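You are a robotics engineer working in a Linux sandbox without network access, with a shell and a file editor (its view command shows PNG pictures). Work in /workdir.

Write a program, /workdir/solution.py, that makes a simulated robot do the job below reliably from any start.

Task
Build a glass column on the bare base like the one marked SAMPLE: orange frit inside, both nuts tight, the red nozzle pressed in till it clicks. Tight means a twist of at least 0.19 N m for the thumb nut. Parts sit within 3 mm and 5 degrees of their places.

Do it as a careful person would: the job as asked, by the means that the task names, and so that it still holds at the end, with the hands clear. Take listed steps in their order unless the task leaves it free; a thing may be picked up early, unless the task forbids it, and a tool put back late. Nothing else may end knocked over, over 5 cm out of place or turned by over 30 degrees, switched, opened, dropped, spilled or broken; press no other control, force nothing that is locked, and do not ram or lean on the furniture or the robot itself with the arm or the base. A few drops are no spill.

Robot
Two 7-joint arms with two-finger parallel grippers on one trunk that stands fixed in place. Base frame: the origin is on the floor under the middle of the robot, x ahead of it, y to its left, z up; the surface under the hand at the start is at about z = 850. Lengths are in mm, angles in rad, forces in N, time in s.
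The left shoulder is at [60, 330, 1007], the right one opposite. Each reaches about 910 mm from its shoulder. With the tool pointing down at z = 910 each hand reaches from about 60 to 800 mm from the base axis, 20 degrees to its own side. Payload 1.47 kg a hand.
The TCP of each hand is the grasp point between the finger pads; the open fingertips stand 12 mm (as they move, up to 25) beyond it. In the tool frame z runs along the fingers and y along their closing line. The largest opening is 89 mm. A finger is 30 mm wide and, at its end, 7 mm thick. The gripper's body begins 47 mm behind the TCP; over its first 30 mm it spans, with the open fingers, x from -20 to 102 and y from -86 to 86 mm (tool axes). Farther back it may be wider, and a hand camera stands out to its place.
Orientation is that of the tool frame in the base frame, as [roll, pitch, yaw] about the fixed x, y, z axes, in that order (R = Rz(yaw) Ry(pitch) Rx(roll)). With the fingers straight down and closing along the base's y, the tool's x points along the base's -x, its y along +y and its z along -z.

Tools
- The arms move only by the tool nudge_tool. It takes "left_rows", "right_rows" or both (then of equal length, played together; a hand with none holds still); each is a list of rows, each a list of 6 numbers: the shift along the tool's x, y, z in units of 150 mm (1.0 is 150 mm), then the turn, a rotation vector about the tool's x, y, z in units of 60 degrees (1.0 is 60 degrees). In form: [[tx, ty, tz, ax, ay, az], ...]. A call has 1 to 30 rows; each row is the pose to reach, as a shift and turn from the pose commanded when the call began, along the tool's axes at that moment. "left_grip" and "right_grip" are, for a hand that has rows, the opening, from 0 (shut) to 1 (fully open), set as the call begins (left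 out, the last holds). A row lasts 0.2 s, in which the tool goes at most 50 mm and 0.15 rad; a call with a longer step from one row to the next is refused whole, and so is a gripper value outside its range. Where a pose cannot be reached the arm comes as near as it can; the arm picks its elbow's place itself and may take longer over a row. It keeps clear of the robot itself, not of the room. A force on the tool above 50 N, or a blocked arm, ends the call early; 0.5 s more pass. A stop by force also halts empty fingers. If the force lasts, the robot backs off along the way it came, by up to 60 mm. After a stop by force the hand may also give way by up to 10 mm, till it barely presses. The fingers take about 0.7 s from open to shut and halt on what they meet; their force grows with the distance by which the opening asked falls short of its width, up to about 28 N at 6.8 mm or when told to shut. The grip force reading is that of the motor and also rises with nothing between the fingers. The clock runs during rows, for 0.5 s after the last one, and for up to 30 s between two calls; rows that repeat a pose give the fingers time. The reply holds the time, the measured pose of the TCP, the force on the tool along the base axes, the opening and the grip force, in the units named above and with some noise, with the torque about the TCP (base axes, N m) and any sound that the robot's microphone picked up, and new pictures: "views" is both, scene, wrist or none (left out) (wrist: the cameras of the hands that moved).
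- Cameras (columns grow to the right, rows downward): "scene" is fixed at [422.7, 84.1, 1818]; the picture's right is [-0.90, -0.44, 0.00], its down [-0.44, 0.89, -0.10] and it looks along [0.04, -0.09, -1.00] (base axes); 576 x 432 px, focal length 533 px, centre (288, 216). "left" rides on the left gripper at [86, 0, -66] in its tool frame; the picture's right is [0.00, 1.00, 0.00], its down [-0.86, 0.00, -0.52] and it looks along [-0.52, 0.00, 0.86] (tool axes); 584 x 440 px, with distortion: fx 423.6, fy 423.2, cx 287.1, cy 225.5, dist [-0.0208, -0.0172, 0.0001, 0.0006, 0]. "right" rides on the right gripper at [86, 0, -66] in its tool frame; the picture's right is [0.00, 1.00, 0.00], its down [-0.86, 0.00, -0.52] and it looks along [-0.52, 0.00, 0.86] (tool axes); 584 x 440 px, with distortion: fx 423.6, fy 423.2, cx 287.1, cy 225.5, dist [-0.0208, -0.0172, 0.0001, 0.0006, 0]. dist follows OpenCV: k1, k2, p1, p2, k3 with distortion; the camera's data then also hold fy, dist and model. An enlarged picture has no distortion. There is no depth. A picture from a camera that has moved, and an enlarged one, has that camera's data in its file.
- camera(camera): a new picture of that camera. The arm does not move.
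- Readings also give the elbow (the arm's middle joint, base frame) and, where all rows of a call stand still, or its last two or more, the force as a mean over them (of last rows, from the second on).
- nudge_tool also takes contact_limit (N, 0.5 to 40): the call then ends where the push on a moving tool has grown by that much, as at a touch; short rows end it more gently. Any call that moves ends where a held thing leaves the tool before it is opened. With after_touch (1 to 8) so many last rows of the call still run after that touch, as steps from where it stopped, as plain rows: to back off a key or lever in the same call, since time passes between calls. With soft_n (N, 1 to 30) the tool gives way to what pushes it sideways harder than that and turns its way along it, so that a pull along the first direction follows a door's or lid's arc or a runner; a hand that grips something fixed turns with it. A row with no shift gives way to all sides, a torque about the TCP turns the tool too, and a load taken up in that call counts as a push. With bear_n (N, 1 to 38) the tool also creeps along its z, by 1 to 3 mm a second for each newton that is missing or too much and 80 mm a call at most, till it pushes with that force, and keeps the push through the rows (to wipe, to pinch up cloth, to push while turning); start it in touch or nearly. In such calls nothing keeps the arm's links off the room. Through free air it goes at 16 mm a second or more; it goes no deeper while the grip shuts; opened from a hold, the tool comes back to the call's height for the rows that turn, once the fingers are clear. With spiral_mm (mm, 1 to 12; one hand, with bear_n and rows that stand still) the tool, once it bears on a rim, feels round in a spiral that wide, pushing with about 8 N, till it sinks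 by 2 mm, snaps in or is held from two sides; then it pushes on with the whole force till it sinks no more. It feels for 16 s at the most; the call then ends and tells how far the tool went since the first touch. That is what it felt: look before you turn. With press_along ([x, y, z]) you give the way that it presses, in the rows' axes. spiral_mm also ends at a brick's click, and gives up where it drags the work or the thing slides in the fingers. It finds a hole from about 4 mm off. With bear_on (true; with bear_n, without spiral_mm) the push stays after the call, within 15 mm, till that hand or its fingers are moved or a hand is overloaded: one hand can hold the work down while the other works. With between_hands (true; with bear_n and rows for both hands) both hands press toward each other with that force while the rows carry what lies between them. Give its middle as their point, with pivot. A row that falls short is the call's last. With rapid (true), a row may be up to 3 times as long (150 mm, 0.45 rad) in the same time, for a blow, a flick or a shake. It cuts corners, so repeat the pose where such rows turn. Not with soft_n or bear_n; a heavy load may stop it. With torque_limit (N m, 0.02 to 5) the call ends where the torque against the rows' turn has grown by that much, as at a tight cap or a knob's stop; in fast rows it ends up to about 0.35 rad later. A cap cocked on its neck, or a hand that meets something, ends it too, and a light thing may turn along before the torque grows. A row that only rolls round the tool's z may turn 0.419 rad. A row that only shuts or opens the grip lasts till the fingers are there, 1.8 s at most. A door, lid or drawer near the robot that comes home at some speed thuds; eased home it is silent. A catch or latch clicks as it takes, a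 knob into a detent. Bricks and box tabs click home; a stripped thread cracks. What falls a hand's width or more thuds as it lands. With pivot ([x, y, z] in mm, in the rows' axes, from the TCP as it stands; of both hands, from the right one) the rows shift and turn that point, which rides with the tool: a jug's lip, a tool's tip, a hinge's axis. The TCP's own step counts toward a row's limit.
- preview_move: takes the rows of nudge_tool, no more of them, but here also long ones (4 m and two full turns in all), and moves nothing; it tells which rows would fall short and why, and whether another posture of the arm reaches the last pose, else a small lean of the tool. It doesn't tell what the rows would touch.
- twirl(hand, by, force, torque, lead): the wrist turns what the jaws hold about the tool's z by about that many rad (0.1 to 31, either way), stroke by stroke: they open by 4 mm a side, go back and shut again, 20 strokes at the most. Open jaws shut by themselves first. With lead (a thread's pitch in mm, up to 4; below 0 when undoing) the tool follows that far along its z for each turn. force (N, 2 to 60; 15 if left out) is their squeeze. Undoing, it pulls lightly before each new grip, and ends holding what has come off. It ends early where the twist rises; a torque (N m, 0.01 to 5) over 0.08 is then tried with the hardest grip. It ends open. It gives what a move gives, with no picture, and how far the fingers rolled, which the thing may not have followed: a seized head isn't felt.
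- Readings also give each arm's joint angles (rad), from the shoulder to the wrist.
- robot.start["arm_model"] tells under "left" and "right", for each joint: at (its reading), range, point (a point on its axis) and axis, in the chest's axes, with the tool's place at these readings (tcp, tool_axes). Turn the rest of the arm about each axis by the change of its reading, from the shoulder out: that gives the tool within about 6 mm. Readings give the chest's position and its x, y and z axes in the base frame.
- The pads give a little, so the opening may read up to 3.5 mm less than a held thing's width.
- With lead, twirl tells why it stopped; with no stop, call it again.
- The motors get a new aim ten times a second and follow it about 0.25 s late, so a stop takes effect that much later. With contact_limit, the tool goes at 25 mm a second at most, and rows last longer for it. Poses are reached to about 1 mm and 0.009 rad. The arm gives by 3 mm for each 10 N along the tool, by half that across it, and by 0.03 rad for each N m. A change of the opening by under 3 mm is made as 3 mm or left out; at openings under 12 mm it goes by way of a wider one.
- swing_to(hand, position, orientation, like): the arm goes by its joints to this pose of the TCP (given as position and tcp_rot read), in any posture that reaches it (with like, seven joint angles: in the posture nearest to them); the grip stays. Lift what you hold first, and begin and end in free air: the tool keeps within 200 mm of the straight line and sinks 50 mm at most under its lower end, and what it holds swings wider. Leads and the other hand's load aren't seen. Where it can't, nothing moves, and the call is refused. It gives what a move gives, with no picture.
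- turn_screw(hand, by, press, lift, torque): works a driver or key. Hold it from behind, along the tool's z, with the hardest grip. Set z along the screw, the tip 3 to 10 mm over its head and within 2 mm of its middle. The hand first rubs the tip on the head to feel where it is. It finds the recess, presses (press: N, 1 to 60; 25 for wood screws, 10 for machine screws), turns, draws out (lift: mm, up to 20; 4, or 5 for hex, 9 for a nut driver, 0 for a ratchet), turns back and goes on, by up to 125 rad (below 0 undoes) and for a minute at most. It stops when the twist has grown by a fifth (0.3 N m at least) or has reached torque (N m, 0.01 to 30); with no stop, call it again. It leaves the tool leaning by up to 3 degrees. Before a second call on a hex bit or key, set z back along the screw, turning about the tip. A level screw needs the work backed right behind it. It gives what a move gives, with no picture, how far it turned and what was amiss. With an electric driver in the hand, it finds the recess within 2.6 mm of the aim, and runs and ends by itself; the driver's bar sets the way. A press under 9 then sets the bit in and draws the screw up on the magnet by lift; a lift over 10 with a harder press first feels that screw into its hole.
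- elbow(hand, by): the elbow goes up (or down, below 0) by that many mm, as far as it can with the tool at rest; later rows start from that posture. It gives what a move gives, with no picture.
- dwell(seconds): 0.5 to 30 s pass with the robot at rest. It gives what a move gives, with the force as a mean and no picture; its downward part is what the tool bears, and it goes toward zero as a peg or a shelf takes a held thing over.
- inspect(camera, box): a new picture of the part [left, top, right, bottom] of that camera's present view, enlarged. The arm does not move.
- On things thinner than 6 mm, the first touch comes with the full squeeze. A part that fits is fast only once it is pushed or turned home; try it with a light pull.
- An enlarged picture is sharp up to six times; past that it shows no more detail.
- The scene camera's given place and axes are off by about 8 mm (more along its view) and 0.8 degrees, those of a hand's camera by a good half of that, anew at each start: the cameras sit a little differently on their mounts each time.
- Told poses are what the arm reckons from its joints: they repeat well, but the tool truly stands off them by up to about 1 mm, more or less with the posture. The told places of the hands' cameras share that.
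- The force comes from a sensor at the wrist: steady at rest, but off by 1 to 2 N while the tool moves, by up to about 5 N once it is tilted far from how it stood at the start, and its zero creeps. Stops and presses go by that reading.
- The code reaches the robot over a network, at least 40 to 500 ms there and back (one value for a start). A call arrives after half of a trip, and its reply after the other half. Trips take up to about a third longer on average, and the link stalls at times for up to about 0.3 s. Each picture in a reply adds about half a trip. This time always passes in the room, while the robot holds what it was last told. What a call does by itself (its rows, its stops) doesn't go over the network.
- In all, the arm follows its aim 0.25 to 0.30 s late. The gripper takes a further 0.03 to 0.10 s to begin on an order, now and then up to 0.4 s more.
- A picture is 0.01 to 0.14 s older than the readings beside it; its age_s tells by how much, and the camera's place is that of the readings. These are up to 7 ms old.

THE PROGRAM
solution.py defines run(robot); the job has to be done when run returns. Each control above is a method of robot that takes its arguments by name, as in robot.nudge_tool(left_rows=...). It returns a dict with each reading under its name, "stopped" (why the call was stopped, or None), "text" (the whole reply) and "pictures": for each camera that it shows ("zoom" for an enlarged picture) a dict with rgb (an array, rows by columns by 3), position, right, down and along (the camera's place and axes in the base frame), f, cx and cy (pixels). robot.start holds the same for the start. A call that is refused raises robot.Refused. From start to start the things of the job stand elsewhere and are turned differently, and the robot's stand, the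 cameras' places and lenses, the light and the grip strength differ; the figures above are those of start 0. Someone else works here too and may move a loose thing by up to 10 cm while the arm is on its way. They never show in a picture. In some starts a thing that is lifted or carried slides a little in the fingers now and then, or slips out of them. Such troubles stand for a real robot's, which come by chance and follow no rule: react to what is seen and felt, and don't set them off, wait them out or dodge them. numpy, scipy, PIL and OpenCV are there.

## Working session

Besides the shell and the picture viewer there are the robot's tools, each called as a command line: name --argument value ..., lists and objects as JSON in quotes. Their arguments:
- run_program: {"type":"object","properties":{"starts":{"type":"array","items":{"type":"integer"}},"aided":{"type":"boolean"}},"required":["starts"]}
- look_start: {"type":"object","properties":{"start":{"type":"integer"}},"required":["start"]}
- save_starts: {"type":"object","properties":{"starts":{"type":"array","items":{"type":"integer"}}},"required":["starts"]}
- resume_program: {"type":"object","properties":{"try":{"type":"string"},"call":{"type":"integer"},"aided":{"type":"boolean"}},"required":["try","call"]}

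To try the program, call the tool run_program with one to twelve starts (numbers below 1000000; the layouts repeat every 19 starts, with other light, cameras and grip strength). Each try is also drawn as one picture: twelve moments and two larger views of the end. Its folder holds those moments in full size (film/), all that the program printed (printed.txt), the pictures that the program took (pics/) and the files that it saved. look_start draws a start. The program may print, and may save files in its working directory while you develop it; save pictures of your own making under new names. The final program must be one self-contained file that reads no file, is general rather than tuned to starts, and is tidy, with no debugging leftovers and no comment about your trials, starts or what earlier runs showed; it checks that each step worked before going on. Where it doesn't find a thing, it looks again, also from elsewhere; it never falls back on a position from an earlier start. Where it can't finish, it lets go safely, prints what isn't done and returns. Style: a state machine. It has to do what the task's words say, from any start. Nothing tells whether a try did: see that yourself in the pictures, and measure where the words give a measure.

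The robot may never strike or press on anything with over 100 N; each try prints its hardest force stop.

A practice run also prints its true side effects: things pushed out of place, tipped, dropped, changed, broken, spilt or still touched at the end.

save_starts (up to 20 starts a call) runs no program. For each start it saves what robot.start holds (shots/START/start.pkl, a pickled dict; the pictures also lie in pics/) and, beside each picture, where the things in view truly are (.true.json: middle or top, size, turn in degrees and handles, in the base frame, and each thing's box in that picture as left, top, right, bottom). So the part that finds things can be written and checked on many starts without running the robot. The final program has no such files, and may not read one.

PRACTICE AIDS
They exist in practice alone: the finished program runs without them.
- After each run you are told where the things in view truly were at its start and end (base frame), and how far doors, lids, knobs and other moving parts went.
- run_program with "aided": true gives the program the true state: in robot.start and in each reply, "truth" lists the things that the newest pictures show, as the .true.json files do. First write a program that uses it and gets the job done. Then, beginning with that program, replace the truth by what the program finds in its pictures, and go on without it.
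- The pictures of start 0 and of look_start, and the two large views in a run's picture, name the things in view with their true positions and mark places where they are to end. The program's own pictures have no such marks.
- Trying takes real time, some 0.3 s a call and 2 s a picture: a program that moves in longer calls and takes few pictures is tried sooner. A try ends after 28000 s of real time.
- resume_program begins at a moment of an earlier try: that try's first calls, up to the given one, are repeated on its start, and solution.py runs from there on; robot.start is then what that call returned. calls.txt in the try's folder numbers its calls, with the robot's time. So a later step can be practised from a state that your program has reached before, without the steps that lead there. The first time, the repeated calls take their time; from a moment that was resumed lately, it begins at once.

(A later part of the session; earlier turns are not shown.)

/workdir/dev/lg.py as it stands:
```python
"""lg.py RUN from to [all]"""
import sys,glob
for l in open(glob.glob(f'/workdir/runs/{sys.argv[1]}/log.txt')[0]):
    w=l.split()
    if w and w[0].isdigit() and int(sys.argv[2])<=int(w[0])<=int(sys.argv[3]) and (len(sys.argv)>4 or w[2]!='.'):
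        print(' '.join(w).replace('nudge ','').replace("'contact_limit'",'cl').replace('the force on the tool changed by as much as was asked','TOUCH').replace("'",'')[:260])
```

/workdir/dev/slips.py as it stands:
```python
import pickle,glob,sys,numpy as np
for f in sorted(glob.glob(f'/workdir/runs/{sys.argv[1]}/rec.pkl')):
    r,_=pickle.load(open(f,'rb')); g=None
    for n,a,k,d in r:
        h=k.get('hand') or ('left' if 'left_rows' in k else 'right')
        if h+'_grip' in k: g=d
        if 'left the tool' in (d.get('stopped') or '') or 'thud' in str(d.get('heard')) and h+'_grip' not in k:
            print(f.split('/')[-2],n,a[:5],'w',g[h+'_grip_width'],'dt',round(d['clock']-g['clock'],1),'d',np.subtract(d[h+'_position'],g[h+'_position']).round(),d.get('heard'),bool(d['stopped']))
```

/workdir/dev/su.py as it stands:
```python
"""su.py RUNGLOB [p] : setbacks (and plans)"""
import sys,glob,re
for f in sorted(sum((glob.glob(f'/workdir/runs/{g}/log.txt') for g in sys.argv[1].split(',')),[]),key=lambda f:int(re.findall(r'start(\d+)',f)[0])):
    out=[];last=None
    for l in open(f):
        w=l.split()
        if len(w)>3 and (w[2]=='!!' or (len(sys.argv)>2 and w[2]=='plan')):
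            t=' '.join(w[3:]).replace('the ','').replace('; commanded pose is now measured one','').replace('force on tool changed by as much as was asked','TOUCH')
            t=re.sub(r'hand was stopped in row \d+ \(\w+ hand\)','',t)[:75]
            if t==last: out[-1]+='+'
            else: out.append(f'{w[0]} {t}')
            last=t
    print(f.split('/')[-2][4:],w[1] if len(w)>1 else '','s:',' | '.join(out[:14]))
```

run_program --starts '[58,59,60,61,63,64,66,67,74,75,65]' --aided true

```text
start 58: the program ran to its end; ended at 1352 s after 644 calls; force stops 0; side effects: none; picture: runs/033_start58/film.png
truly, at the start (base frame, mm): column base middle [624.0, -186.0, 927.0], turned -90.0 degrees; outlet block middle [476.0, -353.0, 866.0], turned -134.0 degrees; seal ring middle [704.0, -87.0, 854.0], turned -81.0 degrees; column tube middle [492.0, -227.0, 892.0], turned -32.0 degrees; frit middle [495.0, -99.0, 858.0], turned -178.0 degrees; inlet block middle [716.0, 19.0, 862.0], turned -92.0 degrees; thumb nut middle [585.0, -40.0, 858.0], turned -14.0 degrees; thumb nut middle [434.0, -64.0, 858.0], turned -133.0 degrees; inlet nozzle middle [528.0, -112.0, 865.0], turned 175.0 degrees; column parts board middle [600.0, 115.0, 858.0], turned -90.0 degrees; lab cleaner bottle trigger middle [793.0, -345.0, 1030.0], turned to -0.0 degrees (shut 0.0, open 20.0)
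truly, at the end (base frame, mm): column base middle [625.0, -186.0, 927.0], turned -91.0 degrees; outlet block middle [625.0, -185.0, 880.0], turned 89.0 degrees; seal ring middle [625.0, -186.0, 884.0], turned 52.0 degrees; column tube middle [625.0, -186.0, 930.0], turned 14.0 degrees; frit middle [625.0, -186.0, 904.0], turned 172.0 degrees; inlet block middle [625.0, -186.0, 977.0], turned -91.0 degrees; thumb nut middle [624.0, -220.0, 997.0], turned 90.0 degrees; thumb nut middle [625.0, -152.0, 997.0], turned -39.0 degrees; inlet nozzle middle [625.0, -185.0, 996.0], turned 120.0 degrees
truly, parts that move: lab cleaner bottle trigger turns from 0 (shut) to 20 (open) degrees: -0 at the start, -0 to -0 on the way, -0 at the end; dial turns from 0 (shut) to 355 (open) degrees: 0 at the start, 0 to 0 on the way, 0 at the end; balance switch turns from 0 (shut) to 24 (open) degrees: -0 at the start, -0 to -0 on the way, -0 at the end; tare key slides from 0 (shut) to 3 (open) mm: -0 at the start, -0 to -0 on the way, -0 at the end; heater switch turns from 0 (shut) to 24 (open) degrees: -0 at the start, -0 to -0 on the way, -0 at the end; base cupboard door turns from 0 (shut) to 105 (open) degrees: 0 at the start, 0 to 0 on the way, 0 at the end; heater dial turns from 0 (shut) to 140 (open) degrees: 0 at the start, 0 to 0 on the way, 0 at the end
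[644] The column is built.
real 2065 cpu 102

start 59: the program ran to its end; ended at 1321 s after 633 calls; force stops 0; side effects: none; picture: runs/033_start59/film.png
truly, at the start (base frame, mm): column base middle [561.0, -381.0, 927.0], turned 137.0 degrees; outlet block middle [695.0, -286.0, 866.0], turned -151.0 degrees; seal ring middle [594.0, 47.0, 870.0], turned -164.0 degrees; column tube middle [762.0, -169.0, 892.0], turned 120.0 degrees; frit middle [660.0, -184.0, 858.0], turned -39.0 degrees; inlet block middle [585.0, -189.0, 862.0], turned -23.0 degrees; thumb nut middle [804.0, 88.0, 862.0], turned 79.0 degrees; thumb nut middle [559.0, -75.0, 858.0], turned -35.0 degrees; inlet nozzle middle [530.0, 57.0, 865.0], turned 57.0 degrees; column parts board middle [667.0, 73.0, 858.0], turned -107.0 degrees
truly, at the end (base frame, mm): column base middle [561.0, -381.0, 927.0], turned 136.0 degrees; outlet block middle [561.0, -382.0, 880.0], turned -44.0 degrees; seal ring middle [561.0, -381.0, 884.0], turned -47.0 degrees; column tube middle [561.0, -382.0, 930.0], turned 77.0 degrees; inlet block middle [561.0, -382.0, 977.0], turned -44.0 degrees; thumb nut middle [585.0, -405.0, 997.0], turned -18.0 degrees; thumb nut middle [536.0, -358.0, 997.0], turned 65.0 degrees; inlet nozzle middle [561.0, -382.0, 996.0], turned 38.0 degrees
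truly, parts that move: dial turns from 0 (shut) to 355 (open) degrees: 0 at the start, 0 to 0 on the way, 0 at the end; lab cleaner bottle trigger turns from 0 (shut) to 20 (open) degrees: -0 at the start, -0 to -0 on the way, -0 at the end; heater dial turns from 0 (shut) to 140 (open) degrees: 0 at the start, 0 to 0 on the way, 0 at the end; heater switch turns from 0 (shut) to 24 (open) degrees: -0 at the start, -0 to -0 on the way, -0 at the end; tare key slides from 0 (shut) to 3 (open) mm: -0 at the start, -0 to -0 on the way, -0 at the end
[633] The column is built.
real 2019 cpu 86

start 60: the program ran to its end; ended at 1700 s after 686 calls; force stops 0; side effects: none; picture: runs/033_start60/film.png
truly, at the start (base frame, mm): column base middle [495.0, -111.0, 927.0], turned -144.0 degrees; outlet block middle [391.0, -271.0, 866.0], turned -103.0 degrees; seal ring middle [544.0, -10.0, 854.0], turned 58.0 degrees; column tube middle [377.0, 217.0, 892.0], turned 143.0 degrees; frit middle [387.0, -73.0, 858.0], turned -52.0 degrees; inlet block middle [314.0, -43.0, 862.0], turned 29.0 degrees; thumb nut middle [552.0, 218.0, 858.0], turned -156.0 degrees; thumb nut middle [346.0, 73.0, 858.0], turned 45.0 degrees; inlet nozzle middle [503.0, -220.0, 865.0], turned 53.0 degrees; column parts board middle [487.0, 84.0, 858.0], turned -83.0 degrees; lab cleaner bottle trigger middle [643.0, -345.0, 1030.0], turned to -0.0 degrees (shut 0.0, open 20.0); beaker middle [660.0, -20.0, 898.0], turned -90.0 degrees; beaker middle [680.0, 80.0, 886.0], turned -90.0 degrees; tube cap middle [650.0, 342.0, 964.0], turned 175.0 degrees; tube rack middle [650.0, 300.0, 877.0], turned -90.0 degrees; tube cap middle [650.0, 384.0, 964.0], turned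 175.0 degrees
truly, at the end (base frame, mm): column base middle [495.0, -110.0, 927.0], turned -150.0 degrees; outlet block middle [495.0, -110.0, 880.0], turned -149.0 degrees; seal ring middle [495.0, -110.0, 884.0], turned 20.0 degrees; column tube middle [495.0, -110.0, 930.0], turned 151.0 degrees; frit middle [496.0, -110.0, 904.0], turned -115.0 degrees; inlet block middle [495.0, -110.0, 977.0], turned 30.0 degrees; thumb nut middle [465.0, -127.0, 996.0], turned 98.0 degrees; thumb nut middle [524.0, -92.0, 997.0], turned -7.0 degrees; inlet nozzle middle [494.0, -111.0, 997.0], turned 42.0 degrees
truly, parts that move: lab cleaner bottle trigger turns from 0 (shut) to 20 (open) degrees: -0 at the start, -0 to -0 on the way, -0 at the end; dial turns from 0 (shut) to 355 (open) degrees: 0 at the start, 0 to 0 on the way, 0 at the end; balance switch turns from 0 (shut) to 24 (open) degrees: -0 at the start, -0 to -0 on the way, -0 at the end; vortex speed dial turns from 0 (shut) to 120 (open) degrees: 0 at the start, 0 to 0 on the way, 0 at the end; heater switch turns from 0 (shut) to 24 (open) degrees: -0 at the start, -0 to -0 on the way, -0 at the end; heater dial turns from 0 (shut) to 140 (open) degrees: 0 at the start, 0 to 0 on the way, 0 at the end; tare key slides from 0 (shut) to 3 (open) mm: -0 at the start, -0 to -0 on the way, -0 at the end
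[686] The column is built.
real 2486 cpu 119

start 61: the program ran to its end; ended at 1449 s after 659 calls; force stops 0; side effects: none; picture: runs/033_start61/film.png
truly, at the start (base frame, mm): column base middle [411.0, 57.0, 927.0], turned -92.0 degrees; outlet block middle [626.0, -132.0, 866.0], turned -30.0 degrees; seal ring middle [415.0, -48.0, 854.0], turned -75.0 degrees; column tube middle [527.0, -180.0, 892.0], turned -38.0 degrees; frit middle [568.0, 61.0, 858.0], turned -54.0 degrees; inlet block middle [470.0, 270.0, 862.0], turned -164.0 degrees; thumb nut middle [603.0, -44.0, 858.0], turned 36.0 degrees; thumb nut middle [635.0, 26.0, 858.0], turned 28.0 degrees; inlet nozzle middle [434.0, 210.0, 865.0], turned -139.0 degrees; column parts board middle [550.0, 165.0, 858.0], turned -90.0 degrees
truly, at the end (base frame, mm): column base middle [408.0, 60.0, 927.0], turned -89.0 degrees; outlet block middle [408.0, 60.0, 880.0], turned -89.0 degrees; seal ring middle [408.0, 60.0, 884.0], turned -168.0 degrees; column tube middle [408.0, 60.0, 930.0], turned -1.0 degrees; frit middle [407.0, 60.0, 904.0], turned -105.0 degrees; inlet block middle [408.0, 60.0, 977.0], turned -89.0 degrees; thumb nut middle [408.0, 94.0, 997.0], turned -147.0 degrees; thumb nut middle [409.0, 26.0, 997.0], turned 159.0 degrees; inlet nozzle middle [408.0, 60.0, 996.0], turned -155.0 degrees
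truly, parts that move: dial turns from 0 (shut) to 355 (open) degrees: 0 at the start, 0 to 0 on the way, 0 at the end; lab cleaner bottle trigger turns from 0 (shut) to 20 (open) degrees: -0 at the start, -0 to -0 on the way, -0 at the end; base cupboard door turns from 0 (shut) to 105 (open) degrees: 0 at the start, 0 to 0 on the way, 0 at the end; balance switch turns from 0 (shut) to 24 (open) degrees: -0 at the start, -0 to -0 on the way, -0 at the end; heater dial turns from 0 (shut) to 140 (open) degrees: 0 at the start, 0 to 0 on the way, 0 at the end; tip drawer slides from 0 (shut) to 380 (open) mm: 0 at the start, 0 to 0 on the way, 0 at the end
[659] The column is built.
real 2188 cpu 96

start 63: the program ran to its end; ended at 1594 s after 633 calls; force stops 0; side effects: none; picture: runs/033_start63/film.png
truly, at the start (base frame, mm): column base middle [496.0, -94.0, 927.0], turned 17.0 degrees; outlet block middle [682.0, -248.0, 866.0], turned 108.0 degrees; seal ring middle [719.0, -54.0, 854.0], turned 111.0 degrees; column tube middle [609.0, -167.0, 892.0], turned -161.0 degrees; frit middle [486.0, 109.0, 858.0], turned -12.0 degrees; inlet block middle [635.0, -22.0, 862.0], turned 87.0 degrees; thumb nut middle [694.0, 1.0, 858.0], turned -132.0 degrees; thumb nut middle [708.0, 217.0, 858.0], turned 103.0 degrees; inlet nozzle middle [481.0, 162.0, 865.0], turned 84.0 degrees; column parts board middle [600.0, 115.0, 858.0], turned -90.0 degrees
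truly, at the end (base frame, mm): column base middle [494.0, -94.0, 927.0], turned 14.0 degrees; outlet block middle [494.0, -94.0, 880.0], turned -166.0 degrees; seal ring middle [494.0, -94.0, 884.0], turned 114.0 degrees; column tube middle [494.0, -94.0, 930.0], turned -147.0 degrees; frit middle [494.0, -95.0, 904.0], turned -59.0 degrees; inlet block middle [494.0, -94.0, 978.0], turned 14.0 degrees; thumb nut middle [461.0, -103.0, 1000.0], turned -131.0 degrees; thumb nut middle [527.0, -86.0, 996.0], turned 66.0 degrees; inlet nozzle middle [481.0, 162.0, 865.0], turned 84.0 degrees
truly, parts that move: lab cleaner bottle trigger turns from 0 (shut) to 20 (open) degrees: -0 at the start, -0 to -0 on the way, -0 at the end; dial turns from 0 (shut) to 355 (open) degrees: 0 at the start, 0 to 0 on the way, 0 at the end; balance switch turns from 0 (shut) to 24 (open) degrees: -0 at the start, -0 to -0 on the way, -0 at the end; heater dial turns from 0 (shut) to 140 (open) degrees: 0 at the start, 0 to 0 on the way, 0 at the end; vortex speed dial turns from 0 (shut) to 120 (open) degrees: 0 at the start, 0 to 0 on the way, 0 at the end; tare key slides from 0 (shut) to 3 (open) mm: -0 at the start, -0 to -0 on the way, -0 at the end
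[633] Not done: thumb nut not fitted, nozzle not fitted, nuts not tight.
real 2291 cpu 105

start 64: the program ran to its end; ended at 1415 s after 649 calls; force stops 0; side effects: none; picture: runs/033_start64/film.png
truly, at the start (base frame, mm): column base middle [625.0, -105.0, 927.0], turned -82.0 degrees; outlet block middle [447.0, -355.0, 866.0], turned 76.0 degrees; seal ring middle [431.0, 7.0, 854.0], turned 15.0 degrees; column tube middle [477.0, -94.0, 892.0], turned -49.0 degrees; frit middle [715.0, -112.0, 858.0], turned -162.0 degrees; inlet block middle [481.0, -182.0, 862.0], turned -115.0 degrees; thumb nut middle [702.0, 186.0, 858.0], turned -129.0 degrees; thumb nut middle [543.0, -270.0, 858.0], turned 89.0 degrees; inlet nozzle middle [495.0, 9.0, 865.0], turned -30.0 degrees; column parts board middle [600.0, 115.0, 858.0], turned -90.0 degrees
truly, at the end (base frame, mm): column base middle [626.0, -105.0, 927.0], turned -84.0 degrees; outlet block middle [626.0, -104.0, 880.0], turned 96.0 degrees; seal ring middle [626.0, -105.0, 884.0], turned -27.0 degrees; column tube middle [625.0, -104.0, 930.0], turned -27.0 degrees; frit middle [626.0, -104.0, 904.0], turned 119.0 degrees; inlet block middle [626.0, -104.0, 977.0], turned -84.0 degrees; thumb nut middle [622.0, -71.0, 997.0], turned -35.0 degrees; thumb nut middle [630.0, -139.0, 997.0], turned -141.0 degrees; inlet nozzle middle [625.0, -104.0, 997.0], turned -20.0 degrees
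truly, parts that move: pipette plunger slides from 0 (shut) to 14 (open) mm: -0 at the start, -0 to -0 on the way, -0 at the end; dial turns from 0 (shut) to 355 (open) degrees: 0 at the start, 0 to 0 on the way, 0 at the end; heater dial turns from 0 (shut) to 140 (open) degrees: 0 at the start, 0 to 0 on the way, 0 at the end; heater switch turns from 0 (shut) to 24 (open) degrees: -0 at the start, -0 to -0 on the way, -0 at the end; lab cleaner bottle trigger turns from 0 (shut) to 20 (open) degrees: -0 at the start, -0 to -0 on the way, -0 at the end; balance switch turns from 0 (shut) to 24 (open) degrees: -0 at the start, -0 to -0 on the way, -0 at the end
[649] The column is built.
real 2205 cpu 87

start 66: the program ran to its end; ended at 1440 s after 610 calls; force stops 0; side effects: none; picture: runs/033_start66/film.png
truly, at the start (base frame, mm): column base middle [457.0, -212.0, 927.0], turned -76.0 degrees; outlet block middle [404.0, -343.0, 866.0], turned -124.0 degrees; seal ring middle [605.0, 219.0, 854.0], turned -99.0 degrees; column tube middle [567.0, -139.0, 892.0], turned -138.0 degrees; frit middle [595.0, 16.0, 858.0], turned 52.0 degrees; inlet block middle [381.0, 140.0, 862.0], turned 98.0 degrees; thumb nut middle [323.0, -194.0, 858.0], turned -139.0 degrees; thumb nut middle [461.0, -47.0, 858.0], turned 85.0 degrees; inlet nozzle middle [536.0, 2.0, 865.0], turned 172.0 degrees; column parts board middle [500.0, 115.0, 858.0], turned -90.0 degrees; tube cap middle [700.0, 300.0, 964.0], turned 175.0 degrees; sponge middle [700.0, -240.0, 866.0]
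truly, at the end (base frame, mm): column base middle [455.0, -212.0, 927.0], turned -76.0 degrees; outlet block middle [455.0, -212.0, 880.0], turned -76.0 degrees; seal ring middle [454.0, -212.0, 884.0], turned -83.0 degrees; column tube middle [454.0, -212.0, 930.0], turned 162.0 degrees; inlet block middle [455.0, -212.0, 977.0], turned 104.0 degrees; thumb nut middle [463.0, -245.0, 997.0], turned 66.0 degrees; thumb nut middle [447.0, -179.0, 997.0], turned -174.0 degrees; inlet nozzle middle [455.0, -212.0, 996.0], turned -172.0 degrees
truly, parts that move: dial turns from 0 (shut) to 355 (open) degrees: 0 at the start, 0 to 0 on the way, 0 at the end; lab cleaner bottle trigger turns from 0 (shut) to 20 (open) degrees: -0 at the start, -0 to -0 on the way, -0 at the end; heater switch turns from 0 (shut) to 24 (open) degrees: -0 at the start, -0 to -0 on the way, -0 at the end; vortex speed dial turns from 0 (shut) to 120 (open) degrees: 0 at the start, 0 to 0 on the way, 0 at the end; tip drawer slides from 0 (shut) to 380 (open) mm: 0 at the start, 0 to 0 on the way, 0 at the end; base cupboard door turns from 0 (shut) to 105 (open) degrees: 0 at the start, 0 to 0 on the way, 0 at the end
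[610] The column is built.
real 2224 cpu 101

start 67: the program ran to its end; ended at 1597 s after 746 calls; force stops 0; side effects: none; picture: runs/033_start67/film.png
truly, at the start (base frame, mm): column base middle [506.0, -75.0, 927.0], turned 42.0 degrees; outlet block middle [448.0, -387.0, 866.0], turned 51.0 degrees; seal ring middle [467.0, 140.0, 870.0], turned 47.0 degrees; column tube middle [393.0, -28.0, 892.0], turned -95.0 degrees; frit middle [405.0, 54.0, 858.0], turned 103.0 degrees; inlet block middle [517.0, 218.0, 863.0], turned -175.0 degrees; thumb nut middle [381.0, -82.0, 858.0], turned 145.0 degrees; thumb nut middle [465.0, -223.0, 858.0], turned 80.0 degrees; inlet nozzle middle [608.0, 86.0, 865.0], turned 60.0 degrees; column parts board middle [500.0, 115.0, 858.0], turned -90.0 degrees; tube cap middle [700.0, 300.0, 964.0], turned 175.0 degrees; tube cap middle [700.0, 342.0, 964.0], turned 175.0 degrees; tube cap middle [700.0, 384.0, 964.0], turned 175.0 degrees; sample tube middle [700.0, 300.0, 910.0], turned 175.0 degrees; sample tube middle [700.0, 342.0, 910.0], turned 175.0 degrees; lab cleaner bottle trigger middle [693.0, -345.0, 1030.0], turned to -0.0 degrees (shut 0.0, open 20.0)
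truly, at the end (base frame, mm): column base middle [512.0, -81.0, 927.0], turned 92.0 degrees; outlet block middle [512.0, -81.0, 880.0], turned -89.0 degrees; seal ring middle [512.0, -81.0, 884.0], turned -156.0 degrees; column tube middle [511.0, -81.0, 930.0], turned -60.0 degrees; frit middle [511.0, -81.0, 904.0], turned 128.0 degrees; inlet block middle [512.0, -81.0, 977.0], turned -88.0 degrees; thumb nut middle [513.0, -115.0, 997.0], turned -36.0 degrees; thumb nut middle [511.0, -47.0, 997.0], turned -88.0 degrees; inlet nozzle middle [512.0, -81.0, 996.0], turned 155.0 degrees
truly, parts that move: lab cleaner bottle trigger turns from 0 (shut) to 20 (open) degrees: -0 at the start, -0 to -0 on the way, -0 at the end; dial turns from 0 (shut) to 355 (open) degrees: 0 at the start, 0 to 0 on the way, 0 at the end; tare key slides from 0 (shut) to 3 (open) mm: -0 at the start, -0 to -0 on the way, -0 at the end
[746] The column is built.
real 2492 cpu 112

start 74: the program ran to its end; ended at 1528 s after 688 calls; force stops 0; side effects: gc seal on the floor; picture: runs/033_start74/film.png
truly, at the start (base frame, mm): column base middle [567.0, -111.0, 927.0], turned 109.0 degrees; outlet block middle [552.0, -250.0, 866.0], turned 173.0 degrees; seal ring middle [698.0, -34.0, 854.0], turned 17.0 degrees; column tube middle [532.0, 204.0, 892.0], turned -122.0 degrees; frit middle [466.0, 199.0, 858.0], turned 142.0 degrees; inlet block middle [717.0, 64.0, 865.0], turned 164.0 degrees; thumb nut middle [618.0, 205.0, 874.0], turned -35.0 degrees; thumb nut middle [637.0, 16.0, 858.0], turned -95.0 degrees; inlet nozzle middle [552.0, 35.0, 865.0], turned -138.0 degrees; column parts board middle [658.0, 152.0, 858.0], turned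 -84.0 degrees
truly, at the end (base frame, mm): column base middle [564.0, -108.0, 927.0], turned 107.0 degrees; outlet block middle [547.0, -12.0, 872.0], turned 163.0 degrees; seal ring middle [-721.0, -620.0, 13.0], turned -44.0 degrees; column tube middle [532.0, 204.0, 892.0], turned -122.0 degrees; frit middle [466.0, 199.0, 858.0], turned 142.0 degrees; inlet block middle [717.0, 64.0, 865.0], turned 164.0 degrees; thumb nut middle [618.0, 205.0, 874.0], turned -35.0 degrees; thumb nut middle [637.0, 16.0, 858.0], turned -95.0 degrees; inlet nozzle middle [552.0, 35.0, 865.0], turned -138.0 degrees
truly, parts that move: dial turns from 0 (shut) to 355 (open) degrees: 0 at the start, 0 to 0 on the way, 0 at the end; balance switch turns from 0 (shut) to 24 (open) degrees: -0 at the start, -0 to -0 on the way, -0 at the end; heater dial turns from 0 (shut) to 140 (open) degrees: 0 at the start, 0 to 0 on the way, 0 at the end; lab cleaner bottle trigger turns from 0 (shut) to 20 (open) degrees: -0 at the start, -0 to -0 on the way, -0 at the end; heater switch turns from 0 (shut) to 24 (open) degrees: -0 at the start, -0 to -0 on the way, -0 at the end; base cupboard door turns from 0 (shut) to 105 (open) degrees: 0 at the start, 0 to 0 on the way, 0 at the end
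[688] Not done: outlet block not fitted, seal ring not fitted, glass tube not fitted, frit not fitted, inlet block not fitted, thumb nut not fitted, thumb nut not fitted, nozzle not fitted, nuts not tight.
real 1951 cpu 357

start 75: the program ran to its end; ended at 1324 s after 562 calls; force stops 0; side effects: none; picture: runs/033_start75/film.png
truly, at the start (base frame, mm): column base middle [393.0, -440.0, 927.0], turned 169.0 degrees; outlet block middle [496.0, -285.0, 866.0], turned 162.0 degrees; seal ring middle [452.0, -212.0, 854.0], turned -93.0 degrees; column tube middle [348.0, -177.0, 892.0], turned 5.0 degrees; frit middle [600.0, -77.0, 858.0], turned 177.0 degrees; inlet block middle [595.0, -167.0, 862.0], turned 110.0 degrees; thumb nut middle [383.0, 31.0, 861.0], turned 52.0 degrees; thumb nut middle [336.0, -225.0, 858.0], turned -93.0 degrees; inlet nozzle middle [524.0, -185.0, 865.0], turned -82.0 degrees; column parts board middle [474.0, 24.0, 858.0], turned -95.0 degrees; beaker middle [710.0, -120.0, 898.0], turned -90.0 degrees; beaker middle [730.0, -20.0, 886.0], turned -90.0 degrees; lab cleaner bottle trigger middle [693.0, -445.0, 1030.0], turned to -0.0 degrees (shut 0.0, open 20.0); dial middle [730.0, -230.0, 898.0], turned to 0.0 degrees (shut 0.0, open 355.0); tube rack middle [700.0, 200.0, 877.0], turned -90.0 degrees; kitchen timer middle [730.0, -230.0, 867.0], turned -90.0 degrees
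truly, at the end (base frame, mm): column base middle [386.0, -433.0, 927.0], turned 165.0 degrees; outlet block middle [387.0, -432.0, 880.0], turned 165.0 degrees; seal ring middle [387.0, -433.0, 884.0], turned -163.0 degrees; column tube middle [386.0, -433.0, 930.0], turned -53.0 degrees; frit middle [387.0, -433.0, 904.0], turned 54.0 degrees; inlet block middle [386.0, -433.0, 977.0], turned 165.0 degrees; thumb nut middle [419.0, -441.0, 997.0], turned 82.0 degrees; thumb nut middle [354.0, -424.0, 996.0], turned -109.0 degrees; inlet nozzle middle [385.0, -433.0, 997.0], turned -94.0 degrees
truly, parts that move: lab cleaner bottle trigger turns from 0 (shut) to 20 (open) degrees: -0 at the start, -0 to -0 on the way, -0 at the end; dial turns from 0 (shut) to 355 (open) degrees: 0 at the start, 0 to 0 on the way, 0 at the end; balance switch turns from 0 (shut) to 24 (open) degrees: -0 at the start, -0 to -0 on the way, -0 at the end; tare key slides from 0 (shut) to 3 (open) mm: -0 at the start, -0 to -0 on the way, -0 at the end
[562] The column is built.
real 2009 cpu 75

start 65: the program ran to its end; ended at 1617 s after 702 calls; force stops 0; side effects: none; picture: runs/033_start65/film.png
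truly, at the start (base frame, mm): column base middle [422.0, -222.0, 927.0], turned 97.0 degrees; outlet block middle [508.0, -265.0, 866.0], turned -88.0 degrees; seal ring middle [395.0, 129.0, 854.0], turned -13.0 degrees; column tube middle [547.0, -92.0, 892.0], turned 145.0 degrees; frit middle [536.0, 106.0, 858.0], turned 38.0 degrees; inlet block middle [503.0, 81.0, 870.0], turned -75.0 degrees; thumb nut middle [558.0, -221.0, 858.0], turned 65.0 degrees; thumb nut middle [314.0, -73.0, 858.0], turned -81.0 degrees; inlet nozzle middle [400.0, -135.0, 865.0], turned -28.0 degrees; column parts board middle [463.0, 38.0, 858.0], turned -75.0 degrees; tube cap middle [650.0, 200.0, 964.0], turned 175.0 degrees; tube cap middle [650.0, 242.0, 964.0], turned 175.0 degrees; sample tube middle [650.0, 200.0, 910.0], turned 175.0 degrees; tube cap middle [650.0, 284.0, 964.0], turned 175.0 degrees; sample tube middle [650.0, 242.0, 910.0], turned 175.0 degrees; tube rack middle [650.0, 200.0, 877.0], turned -90.0 degrees
truly, at the end (base frame, mm): column base middle [418.0, -227.0, 927.0], turned 93.0 degrees; outlet block middle [418.0, -227.0, 880.0], turned -87.0 degrees; seal ring middle [418.0, -227.0, 884.0], turned -97.0 degrees; column tube middle [419.0, -227.0, 930.0], turned 59.0 degrees; frit middle [418.0, -228.0, 904.0], turned -45.0 degrees; inlet block middle [418.0, -227.0, 977.0], turned -87.0 degrees; thumb nut middle [417.0, -193.0, 997.0], turned -131.0 degrees; thumb nut middle [420.0, -261.0, 997.0], turned 2.0 degrees; inlet nozzle middle [419.0, -227.0, 996.0], turned 76.0 degrees
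truly, parts that move: dial turns from 0 (shut) to 355 (open) degrees: 0 at the start, 0 to 0 on the way, 0 at the end; heater dial turns from 0 (shut) to 140 (open) degrees: 0 at the start, 0 to 0 on the way, 0 at the end; heater switch turns from 0 (shut) to 24 (open) degrees: -0 at the start, -0 to -0 on the way, -0 at the end; lab cleaner bottle trigger turns from 0 (shut) to 20 (open) degrees: -0 at the start, -0 to -0 on the way, -0 at the end
[702] The column is built.
real 2428 cpu 110
```

```bash
cd /workdir; python3 dev/su.py '033*'; python3 dev/slips.py '033*'
```

```text
start58 1352 s: 113 PICK: right : held thing left tool | 115 RECOVER: outlet block is not in fingers | 635 INSERT: right : TOUCH; commanded pose now lies on row's line, as far along  | 644 The column is built.
start59 1321 s: 625 INSERT: right : TOUCH; commanded pose now lies on row's line, as far along  | 633 The column is built.
start60 1699 s: 160 PICK: right : held thing left tool | 162 RECOVER: glass tube is not in fingers | 339 PICK: thumb nut is not where it was | 686 The column is built.
start61 1448 s: 240 PICK: left : held thing left tool | 242 RECOVER: inlet block is not in fingers | 659 The column is built.
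start63 1594 s: 190 PICK: frit is not where it was | 633 Not done: thumb nut not fitted, nozzle not fitted, nuts not tight.
start64 1415 s: 357 CHECK: base is not where it was | 637 INSERT: right : TOUCH; commanded pose now lies on row's line, as far along  | 649 The column is built.
start65 1616 s: 183 PICK: frit is not where it was | 381 PICK: thumb nut is not where it was | 651 INSERT: nozzle has shifted too far in fingers | 702 The column is built.
start66 1440 s: 56 PICK: seal ring is not where it was | 129 INSERT: left : held thing left tool | 610 The column is built.
start67 1596 s: 60 PICK: seal ring is not where it was | 650 INSERT: left : TOUCH; commanded pose now lies on row's line, as far along a | 659 CHECK: base is not where it was | 739 PRESS: right hand fell short of a pose | 746 The column is built.
start74 1528 s: 73 PICK: seal ring is not in fingers+ | 205 INSERT: seal ring is not in fingers | 263 PICK: seal ring is not where it was | 327 PICK: left : TOUCH; commanded pose now lies on row's line, as far along as  | 329 RECOVER: seal ring is not in fingers | 463 INSERT: outlet block is not in fingers | 489 SEARCH: right hand was stopped (right hand): held thing left tool | 566 PICK: outlet block is not where it was+ | 679 INSERT: right : held thing left tool | 688 Not done: outlet block not fitted, seal ring not fitted, glass tube not fit
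start75 1324 s: 361 SCREW: right : TOUCH; commanded pose now lies on row's line, as far along a | 562 The column is built.
033_start58 113 nudge w 31.9 dt 2.1 d [ 1.  0. 36.] None True
033_start60 160 nudge w 23.6 dt 2.1 d [ 0.  0. 36.] None True
033_start61 82 nudge w 25.6 dt 40.1 d [210. -83.  22.] None True
033_start61 240 nudge w 32.0 dt 1.5 d [-1.  0. 24.] None True
033_start66 129 nudge w 25.9 dt 23.3 d [-235. -581.   62.] None True
033_start67 138 nudge w 25.8 dt 37.4 d [ -57. -454.   10.] None True
033_start74 197 nudge w 25.3 dt 11.1 d [-54. -96. 160.] thud False
033_start74 460 nudge w 31.9 dt 26.3 d [  9. 146. 177.] thud False
033_start74 489 swing w 31.9 dt 77.8 d [-128.   33.  265.] thud True
033_start74 490 swing w 31.9 dt 79.7 d [-153. -122.  268.] thud, thud, thud, thud False
033_start74 679 nudge w 32.3 dt 9.0 d [ 95. -49. 180.] thud True
```

```bash
cd /workdir && python3 dev/lg.py 033_start63 380 470 a | grep -v "swing\|views" | cut -c1-230 | head -90
```

```text
380 738 . l 1 {cl: 5} p [527.7, -85.0, 1022.7] F [-0.5, 0.1, -0.6] Mz 0.0 w 36.0 0.1
381 739 . l 1 {cl: 5} p [526.5, -84.9, 1022.8] F [-0.5, 0.2, -1.0] Mz 0.0 w 36.0 0.2
382 740 . l 1 {cl: 5} p [527.3, -84.9, 1022.8] F [-0.4, 0.1, -0.9] Mz 0.0 w 36.0 0.2
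383 801 . twirl l 0 {by: 17.0, lead: 1.0} p [528.5, -84.8, 1020.5] F [-0.6, 0.1, -0.9] Mz -0.01 w 38.1 0.1 {fingers rolled: 17.0, strokes: 7}
384 802 . l 3 p [528.2, -85.2, 1046.6] F [-0.7, 0.0, -1.3] Mz -0.01 w 38.1 0.0
386 806 . l 4 {left_grip: 0.4} p [526.1, -85.0, 1049.3] F [-0.7, -0.1, -0.7] Mz 0.0 w 34.7 0.1
387 808 . l 3 {cl: 5} p [526.8, -84.4, 1020.1] F [-0.6, 0.0, -0.8] Mz 0.0 w 34.7 0.0
388 809 . l 1 {cl: 5} p [526.7, -85.7, 1019.6] F [-0.7, 0.1, -0.8] Mz 0.0 w 34.7 0.0
389 810 . l 1 {cl: 5} p [527.9, -85.3, 1019.8] F [-0.7, 0.3, -0.6] Mz 0.0 w 34.7 0.1
390 811 . l 1 {cl: 5} p [527.4, -85.0, 1020.5] F [-0.6, 0.2, -0.6] Mz -0.01 w 34.7 0.1
391 863 . twirl l 0 {by: 15.04, lead: 1.0} p [528.1, -84.5, 1017.2] F [-0.9, -0.1, -0.9] Mz -0.01 w 37.2 0.0 {fingers rolled: 15.045, strokes: 6}
392 864 . l 3 p [528.9, -84.4, 1047.6] F [-0.8, 0.1, -0.8] Mz -0.01 w 37.2 0.0
392 864 PLAN 5
392 864 CHECK 5
393 865 . l 1 p [529.1, -85.1, 1055.9] F [-0.4, -0.2, -1.1] Mz -0.02 w 37.2 0.1
396 871 . l 1 {left_grip: 1.0} p [483.0, -31.5, 1075.6] F [0.7, -0.9, -1.2] Mz -0.03 w 88.3 0.0
400 877 base 2 base [494.9 -94.2 856.1] tilt 0.0 s 0.44 yaw -163.2 err [-2.1 -0.2 -0.9] ttilt 0
400 877 check thumb nut [527.4 -83.6 998.8] tilt 0.0 s 0.56 off [-1.3 -0.8 -3. ] err [-1.6 0.4 0.8] ttilt 0
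400 877 SCREW 5
403 883 . l 4 {left_grip: 0.4} p [526.7, -84.5, 1055.6] F [-0.8, 0.0, -0.9] Mz 0.0 w 36.3 0.0
404 885 . l 4 {cl: 5} p [526.8, -85.1, 1020.1] F [-0.8, -0.1, -0.9] Mz 0.0 w 36.0 0.0
405 886 . l 1 {cl: 5} p [528.1, -86.2, 1020.0] F [-0.8, -0.4, -0.9] Mz -0.01 w 36.0 0.1
406 887 . l 1 {cl: 5} p [528.0, -85.0, 1020.0] F [-0.7, -0.4, -0.9] Mz -0.01 w 36.0 0.1
407 888 . l 1 {cl: 5} p [528.0, -85.1, 1019.9] F [-0.9, -0.4, -0.8] Mz -0.01 w 36.0 0.1
408 888 . l 1 {cl: 5} p [526.9, -86.3, 1020.1] F [-0.9, -0.4, -0.8] Mz -0.01 w 36.3 0.1
409 930 . twirl l 0 {by: 13.37, lead: 1.0} p [528.9, -84.5, 1017.4] F [-0.7, -0.3, -0.6] Mz -0.01 w 36.3 0.0 {fingers rolled: 13.369, strokes: 5}
410 931 . l 3 p [528.9, -84.4, 1047.6] F [-0.7, -0.3, -0.8] Mz -0.02 w 36.3 0.1
410 931 PLAN 5
410 931 CHECK 5
411 932 . l 1 p [530.0, -85.6, 1057.2] F [-0.7, -0.3, -0.9] Mz -0.02 w 36.3 0.1
414 938 . l 1 {left_grip: 1.0} p [483.2, -31.9, 1075.8] F [0.2, -1.4, -1.2] Mz 0.03 w 88.7 0.0
418 944 base 2 base [495.1 -94.8 856.3] tilt 0.0 s 0.52 yaw -160.8 err [-1.9 -0.8 -0.7] ttilt 0
418 944 check thumb nut [527.5 -84.4 995.8] tilt 0.0 s 0.55 off [-1. 0.9 -6.2] err [-1.5 -0.4 -0.2] ttilt 0
418 944 PLAN 6
418 944 plan left thumb nut direct pitch 20 [-10.8 0. 22.2]
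418 944 PICK 6
421 950 . l 4 {left_grip: 0.44} p [692.3, 0.2, 1046.5] F [-0.5, -0.8, -0.8] Mz 0.03 w 39.1 0.0
422 952 part thumb nut [691.6 -0.3 857.5] tilt 0.0 s 0.68 raw 0.68 err [-2.4 -1.3 -0.5] ttilt 0
423 952 . l 1 p [692.3, 0.3, 1052.3] F [-0.5, -0.8, -1.2] Mz 0.03 w 39.1 0.0
425 960 . l 14 {cl: 5} p [693.1, -2.7, 915.8] F [-0.6, -0.9, -1.0] Mz 0.05 w 39.1 0.1
426 961 part thumb nut [692.3 -0.8 857.5] tilt 0.0 s 0.76 raw 0.76 err [-1.7 -1.8 -0.5] ttilt 0
427 963 . l 2 {cl: 5} p [695.3, -2.9, 896.2] F [-0.3, -0.9, -1.2] Mz 0.03 w 39.1 0.0
428 966 . l 11 {cl: 3.0} p [694.7, -3.3, 881.5] F [-0.4, -1.0, -1.2] Mz 0.05 w 39.1 0.1
429 968 . l 4 {left_grip: 0.18} p [694.8, -3.3, 881.9] F [-0.2, -1.0, -1.1] Mz 0.04 w 24.8 27.4
430 970 . l 4 {cl: 5} p [694.8, -3.4, 917.3] F [0.0, -0.7, -1.4] Mz 0.01 w 24.8 27.7
431 971 hand thumb nut [-11.3 0.1 23. ] moved [0. 0.1 0. ] pitch 0.1 s 0.56 err [-1.4 -2. -1.1] ttilt 1
431 971 PLAN 6
431 971 plan left thumb nut direct pitch 20 [-11.3 0.1 23. ]
431 971 INSERT 6
432 974 . l 11 p [694.6, -2.7, 1041.9] F [-0.4, -0.6, -1.5] Mz 0.02 w 24.8 27.8
433 978 . l 17 p [494.7, -72.6, 1057.0] F [-0.8, -0.3, -1.1] Mz -0.01 w 24.8 27.5
436 983 . l 9 p [435.0, -139.4, 1056.1] F [-1.0, -0.2, -1.0] Mz -0.02 w 24.8 27.4
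438 985 hand thumb nut [-11.3 0.2 23.2] moved [0. 0.1 0.2] pitch -0.3 s 0.58 err [-1.3 -1.5 -0.8] ttilt 20
438 985 base 2 base [495.2 -93.7 856.8] tilt 0.0 s 0.38 yaw -164.6 err [-1.8 0.3 -0.2] ttilt 0
439 988 . l 9 p [458.2, -125.3, 1057.7] F [-0.5, -0.5, -1.1] Mz 0.01 w 24.8 27.2
441 992 . l 9 p [466.2, -104.2, 1057.3] F [-0.3, -0.9, -1.0] Mz 0.04 w 24.8 27.2
443 994 . l 2 {cl: 5} p [466.0, -104.4, 1047.2] F [-0.5, -1.1, -1.0] Mz 0.06 w 24.5 27.9
444 995 hand thumb nut [-11.3 0.2 23.1] moved [ 0. 0.1 -0. ] pitch 0.1 s 0.62 err [-1. -1.5 0.4] ttilt 2
444 995 base 3 base [495.3 -93.8 856.8] tilt 0.0 s 0.34 yaw -164.4 err [-1.7 0.2 -0.2] ttilt 0
445 996 . l 1 {cl: 5} p [467.5, -104.3, 1041.4] F [-0.4, -1.0, -1.2] Mz 0.05 w 24.5 27.6
446 997 . l 1 {cl: 5} p [466.2, -104.5, 1041.6] F [-0.2, -0.9, -1.2] Mz 0.04 w 24.5 28.0
447 998 . l 1 {cl: 5} p [466.4, -104.4, 1041.5] F [-0.1, -0.8, -1.3] Mz 0.03 w 24.5 27.9
448 1000 . l 7 {cl: 3.0} p [466.9, -104.2, 1037.5] F [-0.2, -0.9, -1.0] Mz 0.04 w 24.5 27.7 row 5 (left hand): TOUCH
449 1006 . l 4 {bear_n: 6, spiral_mm: 3} p [465.5, -107.0, 1027.6] F [0.9, -0.4, -0.4] Mz -0.15 w 23.9 25.1 row 4 (left hand): it sank and bears again, or is held from two sides { since the first touch: [-1.6, -2.6, -9.9]}
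450 1007 . l 1 {left_grip: 0.44} p [465.4, -107.0, 1027.5] F [-0.3, -0.8, -1.0] Mz 0.03 w 38.8 0.0
451 1009 . l 4 {cl: 5} p [465.8, -107.0, 1062.6] F [-0.3, -1.0, -1.4] Mz 0.04 w 38.8 0.1
451 1009 CHECK 6
453 1012 . l 1 {left_grip: 1.0} p [484.9, -31.0, 1076.1] F [0.3, -1.3, -1.6] Mz 0.01 w 88.3 0.2
457 1018 base 2 base [495.8 -94.6 856.3] tilt 0.0 s 0.48 yaw -161.0 err [-1.2 -0.6 -0.7] ttilt 0
457 1018 check thumb nut [ 462.8 -103.9 1002.9] tilt 0.0 s 0.69 off [ 1.2 -1.9 1. ] err [-1.2 0.1 -0.1] ttilt 0
457 1018 SCREW 6
460 1024 . l 4 {left_grip: 0.4} p [464.5, -105.3, 1056.4] F [-0.4, -0.1, -0.8] Mz -0.01 w 36.3 0.1
461 1026 . l 4 {cl: 5} p [465.7, -105.5, 1022.7] F [-0.7, -0.3, -0.9] Mz -0.01 w 36.3 0.2
462 1026 . l 1 {cl: 5} p [465.7, -106.5, 1022.7] F [-0.5, -0.2, -0.8] Mz -0.01 w 36.3 0.0
463 1027 . l 1 {cl: 5} p [465.6, -105.5, 1022.8] F [-0.7, -0.1, -0.8] Mz -0.02 w 36.3 0.0
464 1028 . l 1 {cl: 5} p [465.6, -105.5, 1022.7] F [-0.6, -0.3, -0.7] Mz -0.01 w 36.3 0.1
465 1029 . l 1 {cl: 5} p [466.5, -106.3, 1022.6] F [-0.8, -0.3, -0.9] Mz -0.01 w 36.3 0.1
466 1099 . twirl l 0 {by: 17.0, lead: 1.0} p [463.2, -104.4, 1019.6] F [-0.8, -0.4, -0.9] Mz -0.01 w 36.3 0.1 oo hard, or the strokes slip, at about 0.29 N m {fingers rolled: 14.242, strokes: 9}
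467 1100 . l 3 p [463.2, -104.4, 1047.8] F [-0.9, -0.2, -0.8] Mz -0.02 w 36.3 0.0
467 1100 PLAN 6
467 1100 CHECK 6
468 1101 . l 1 p [463.6, -105.0, 1067.2] F [-0.7, -0.2, -0.9] Mz -0.02 w 36.3 0.1
470 1105 . l 1 {left_grip: 1.0} p [482.2, -32.7, 1075.8] F [0.2, -1.2, -1.5] Mz 0.03 w 88.7 0.0
```

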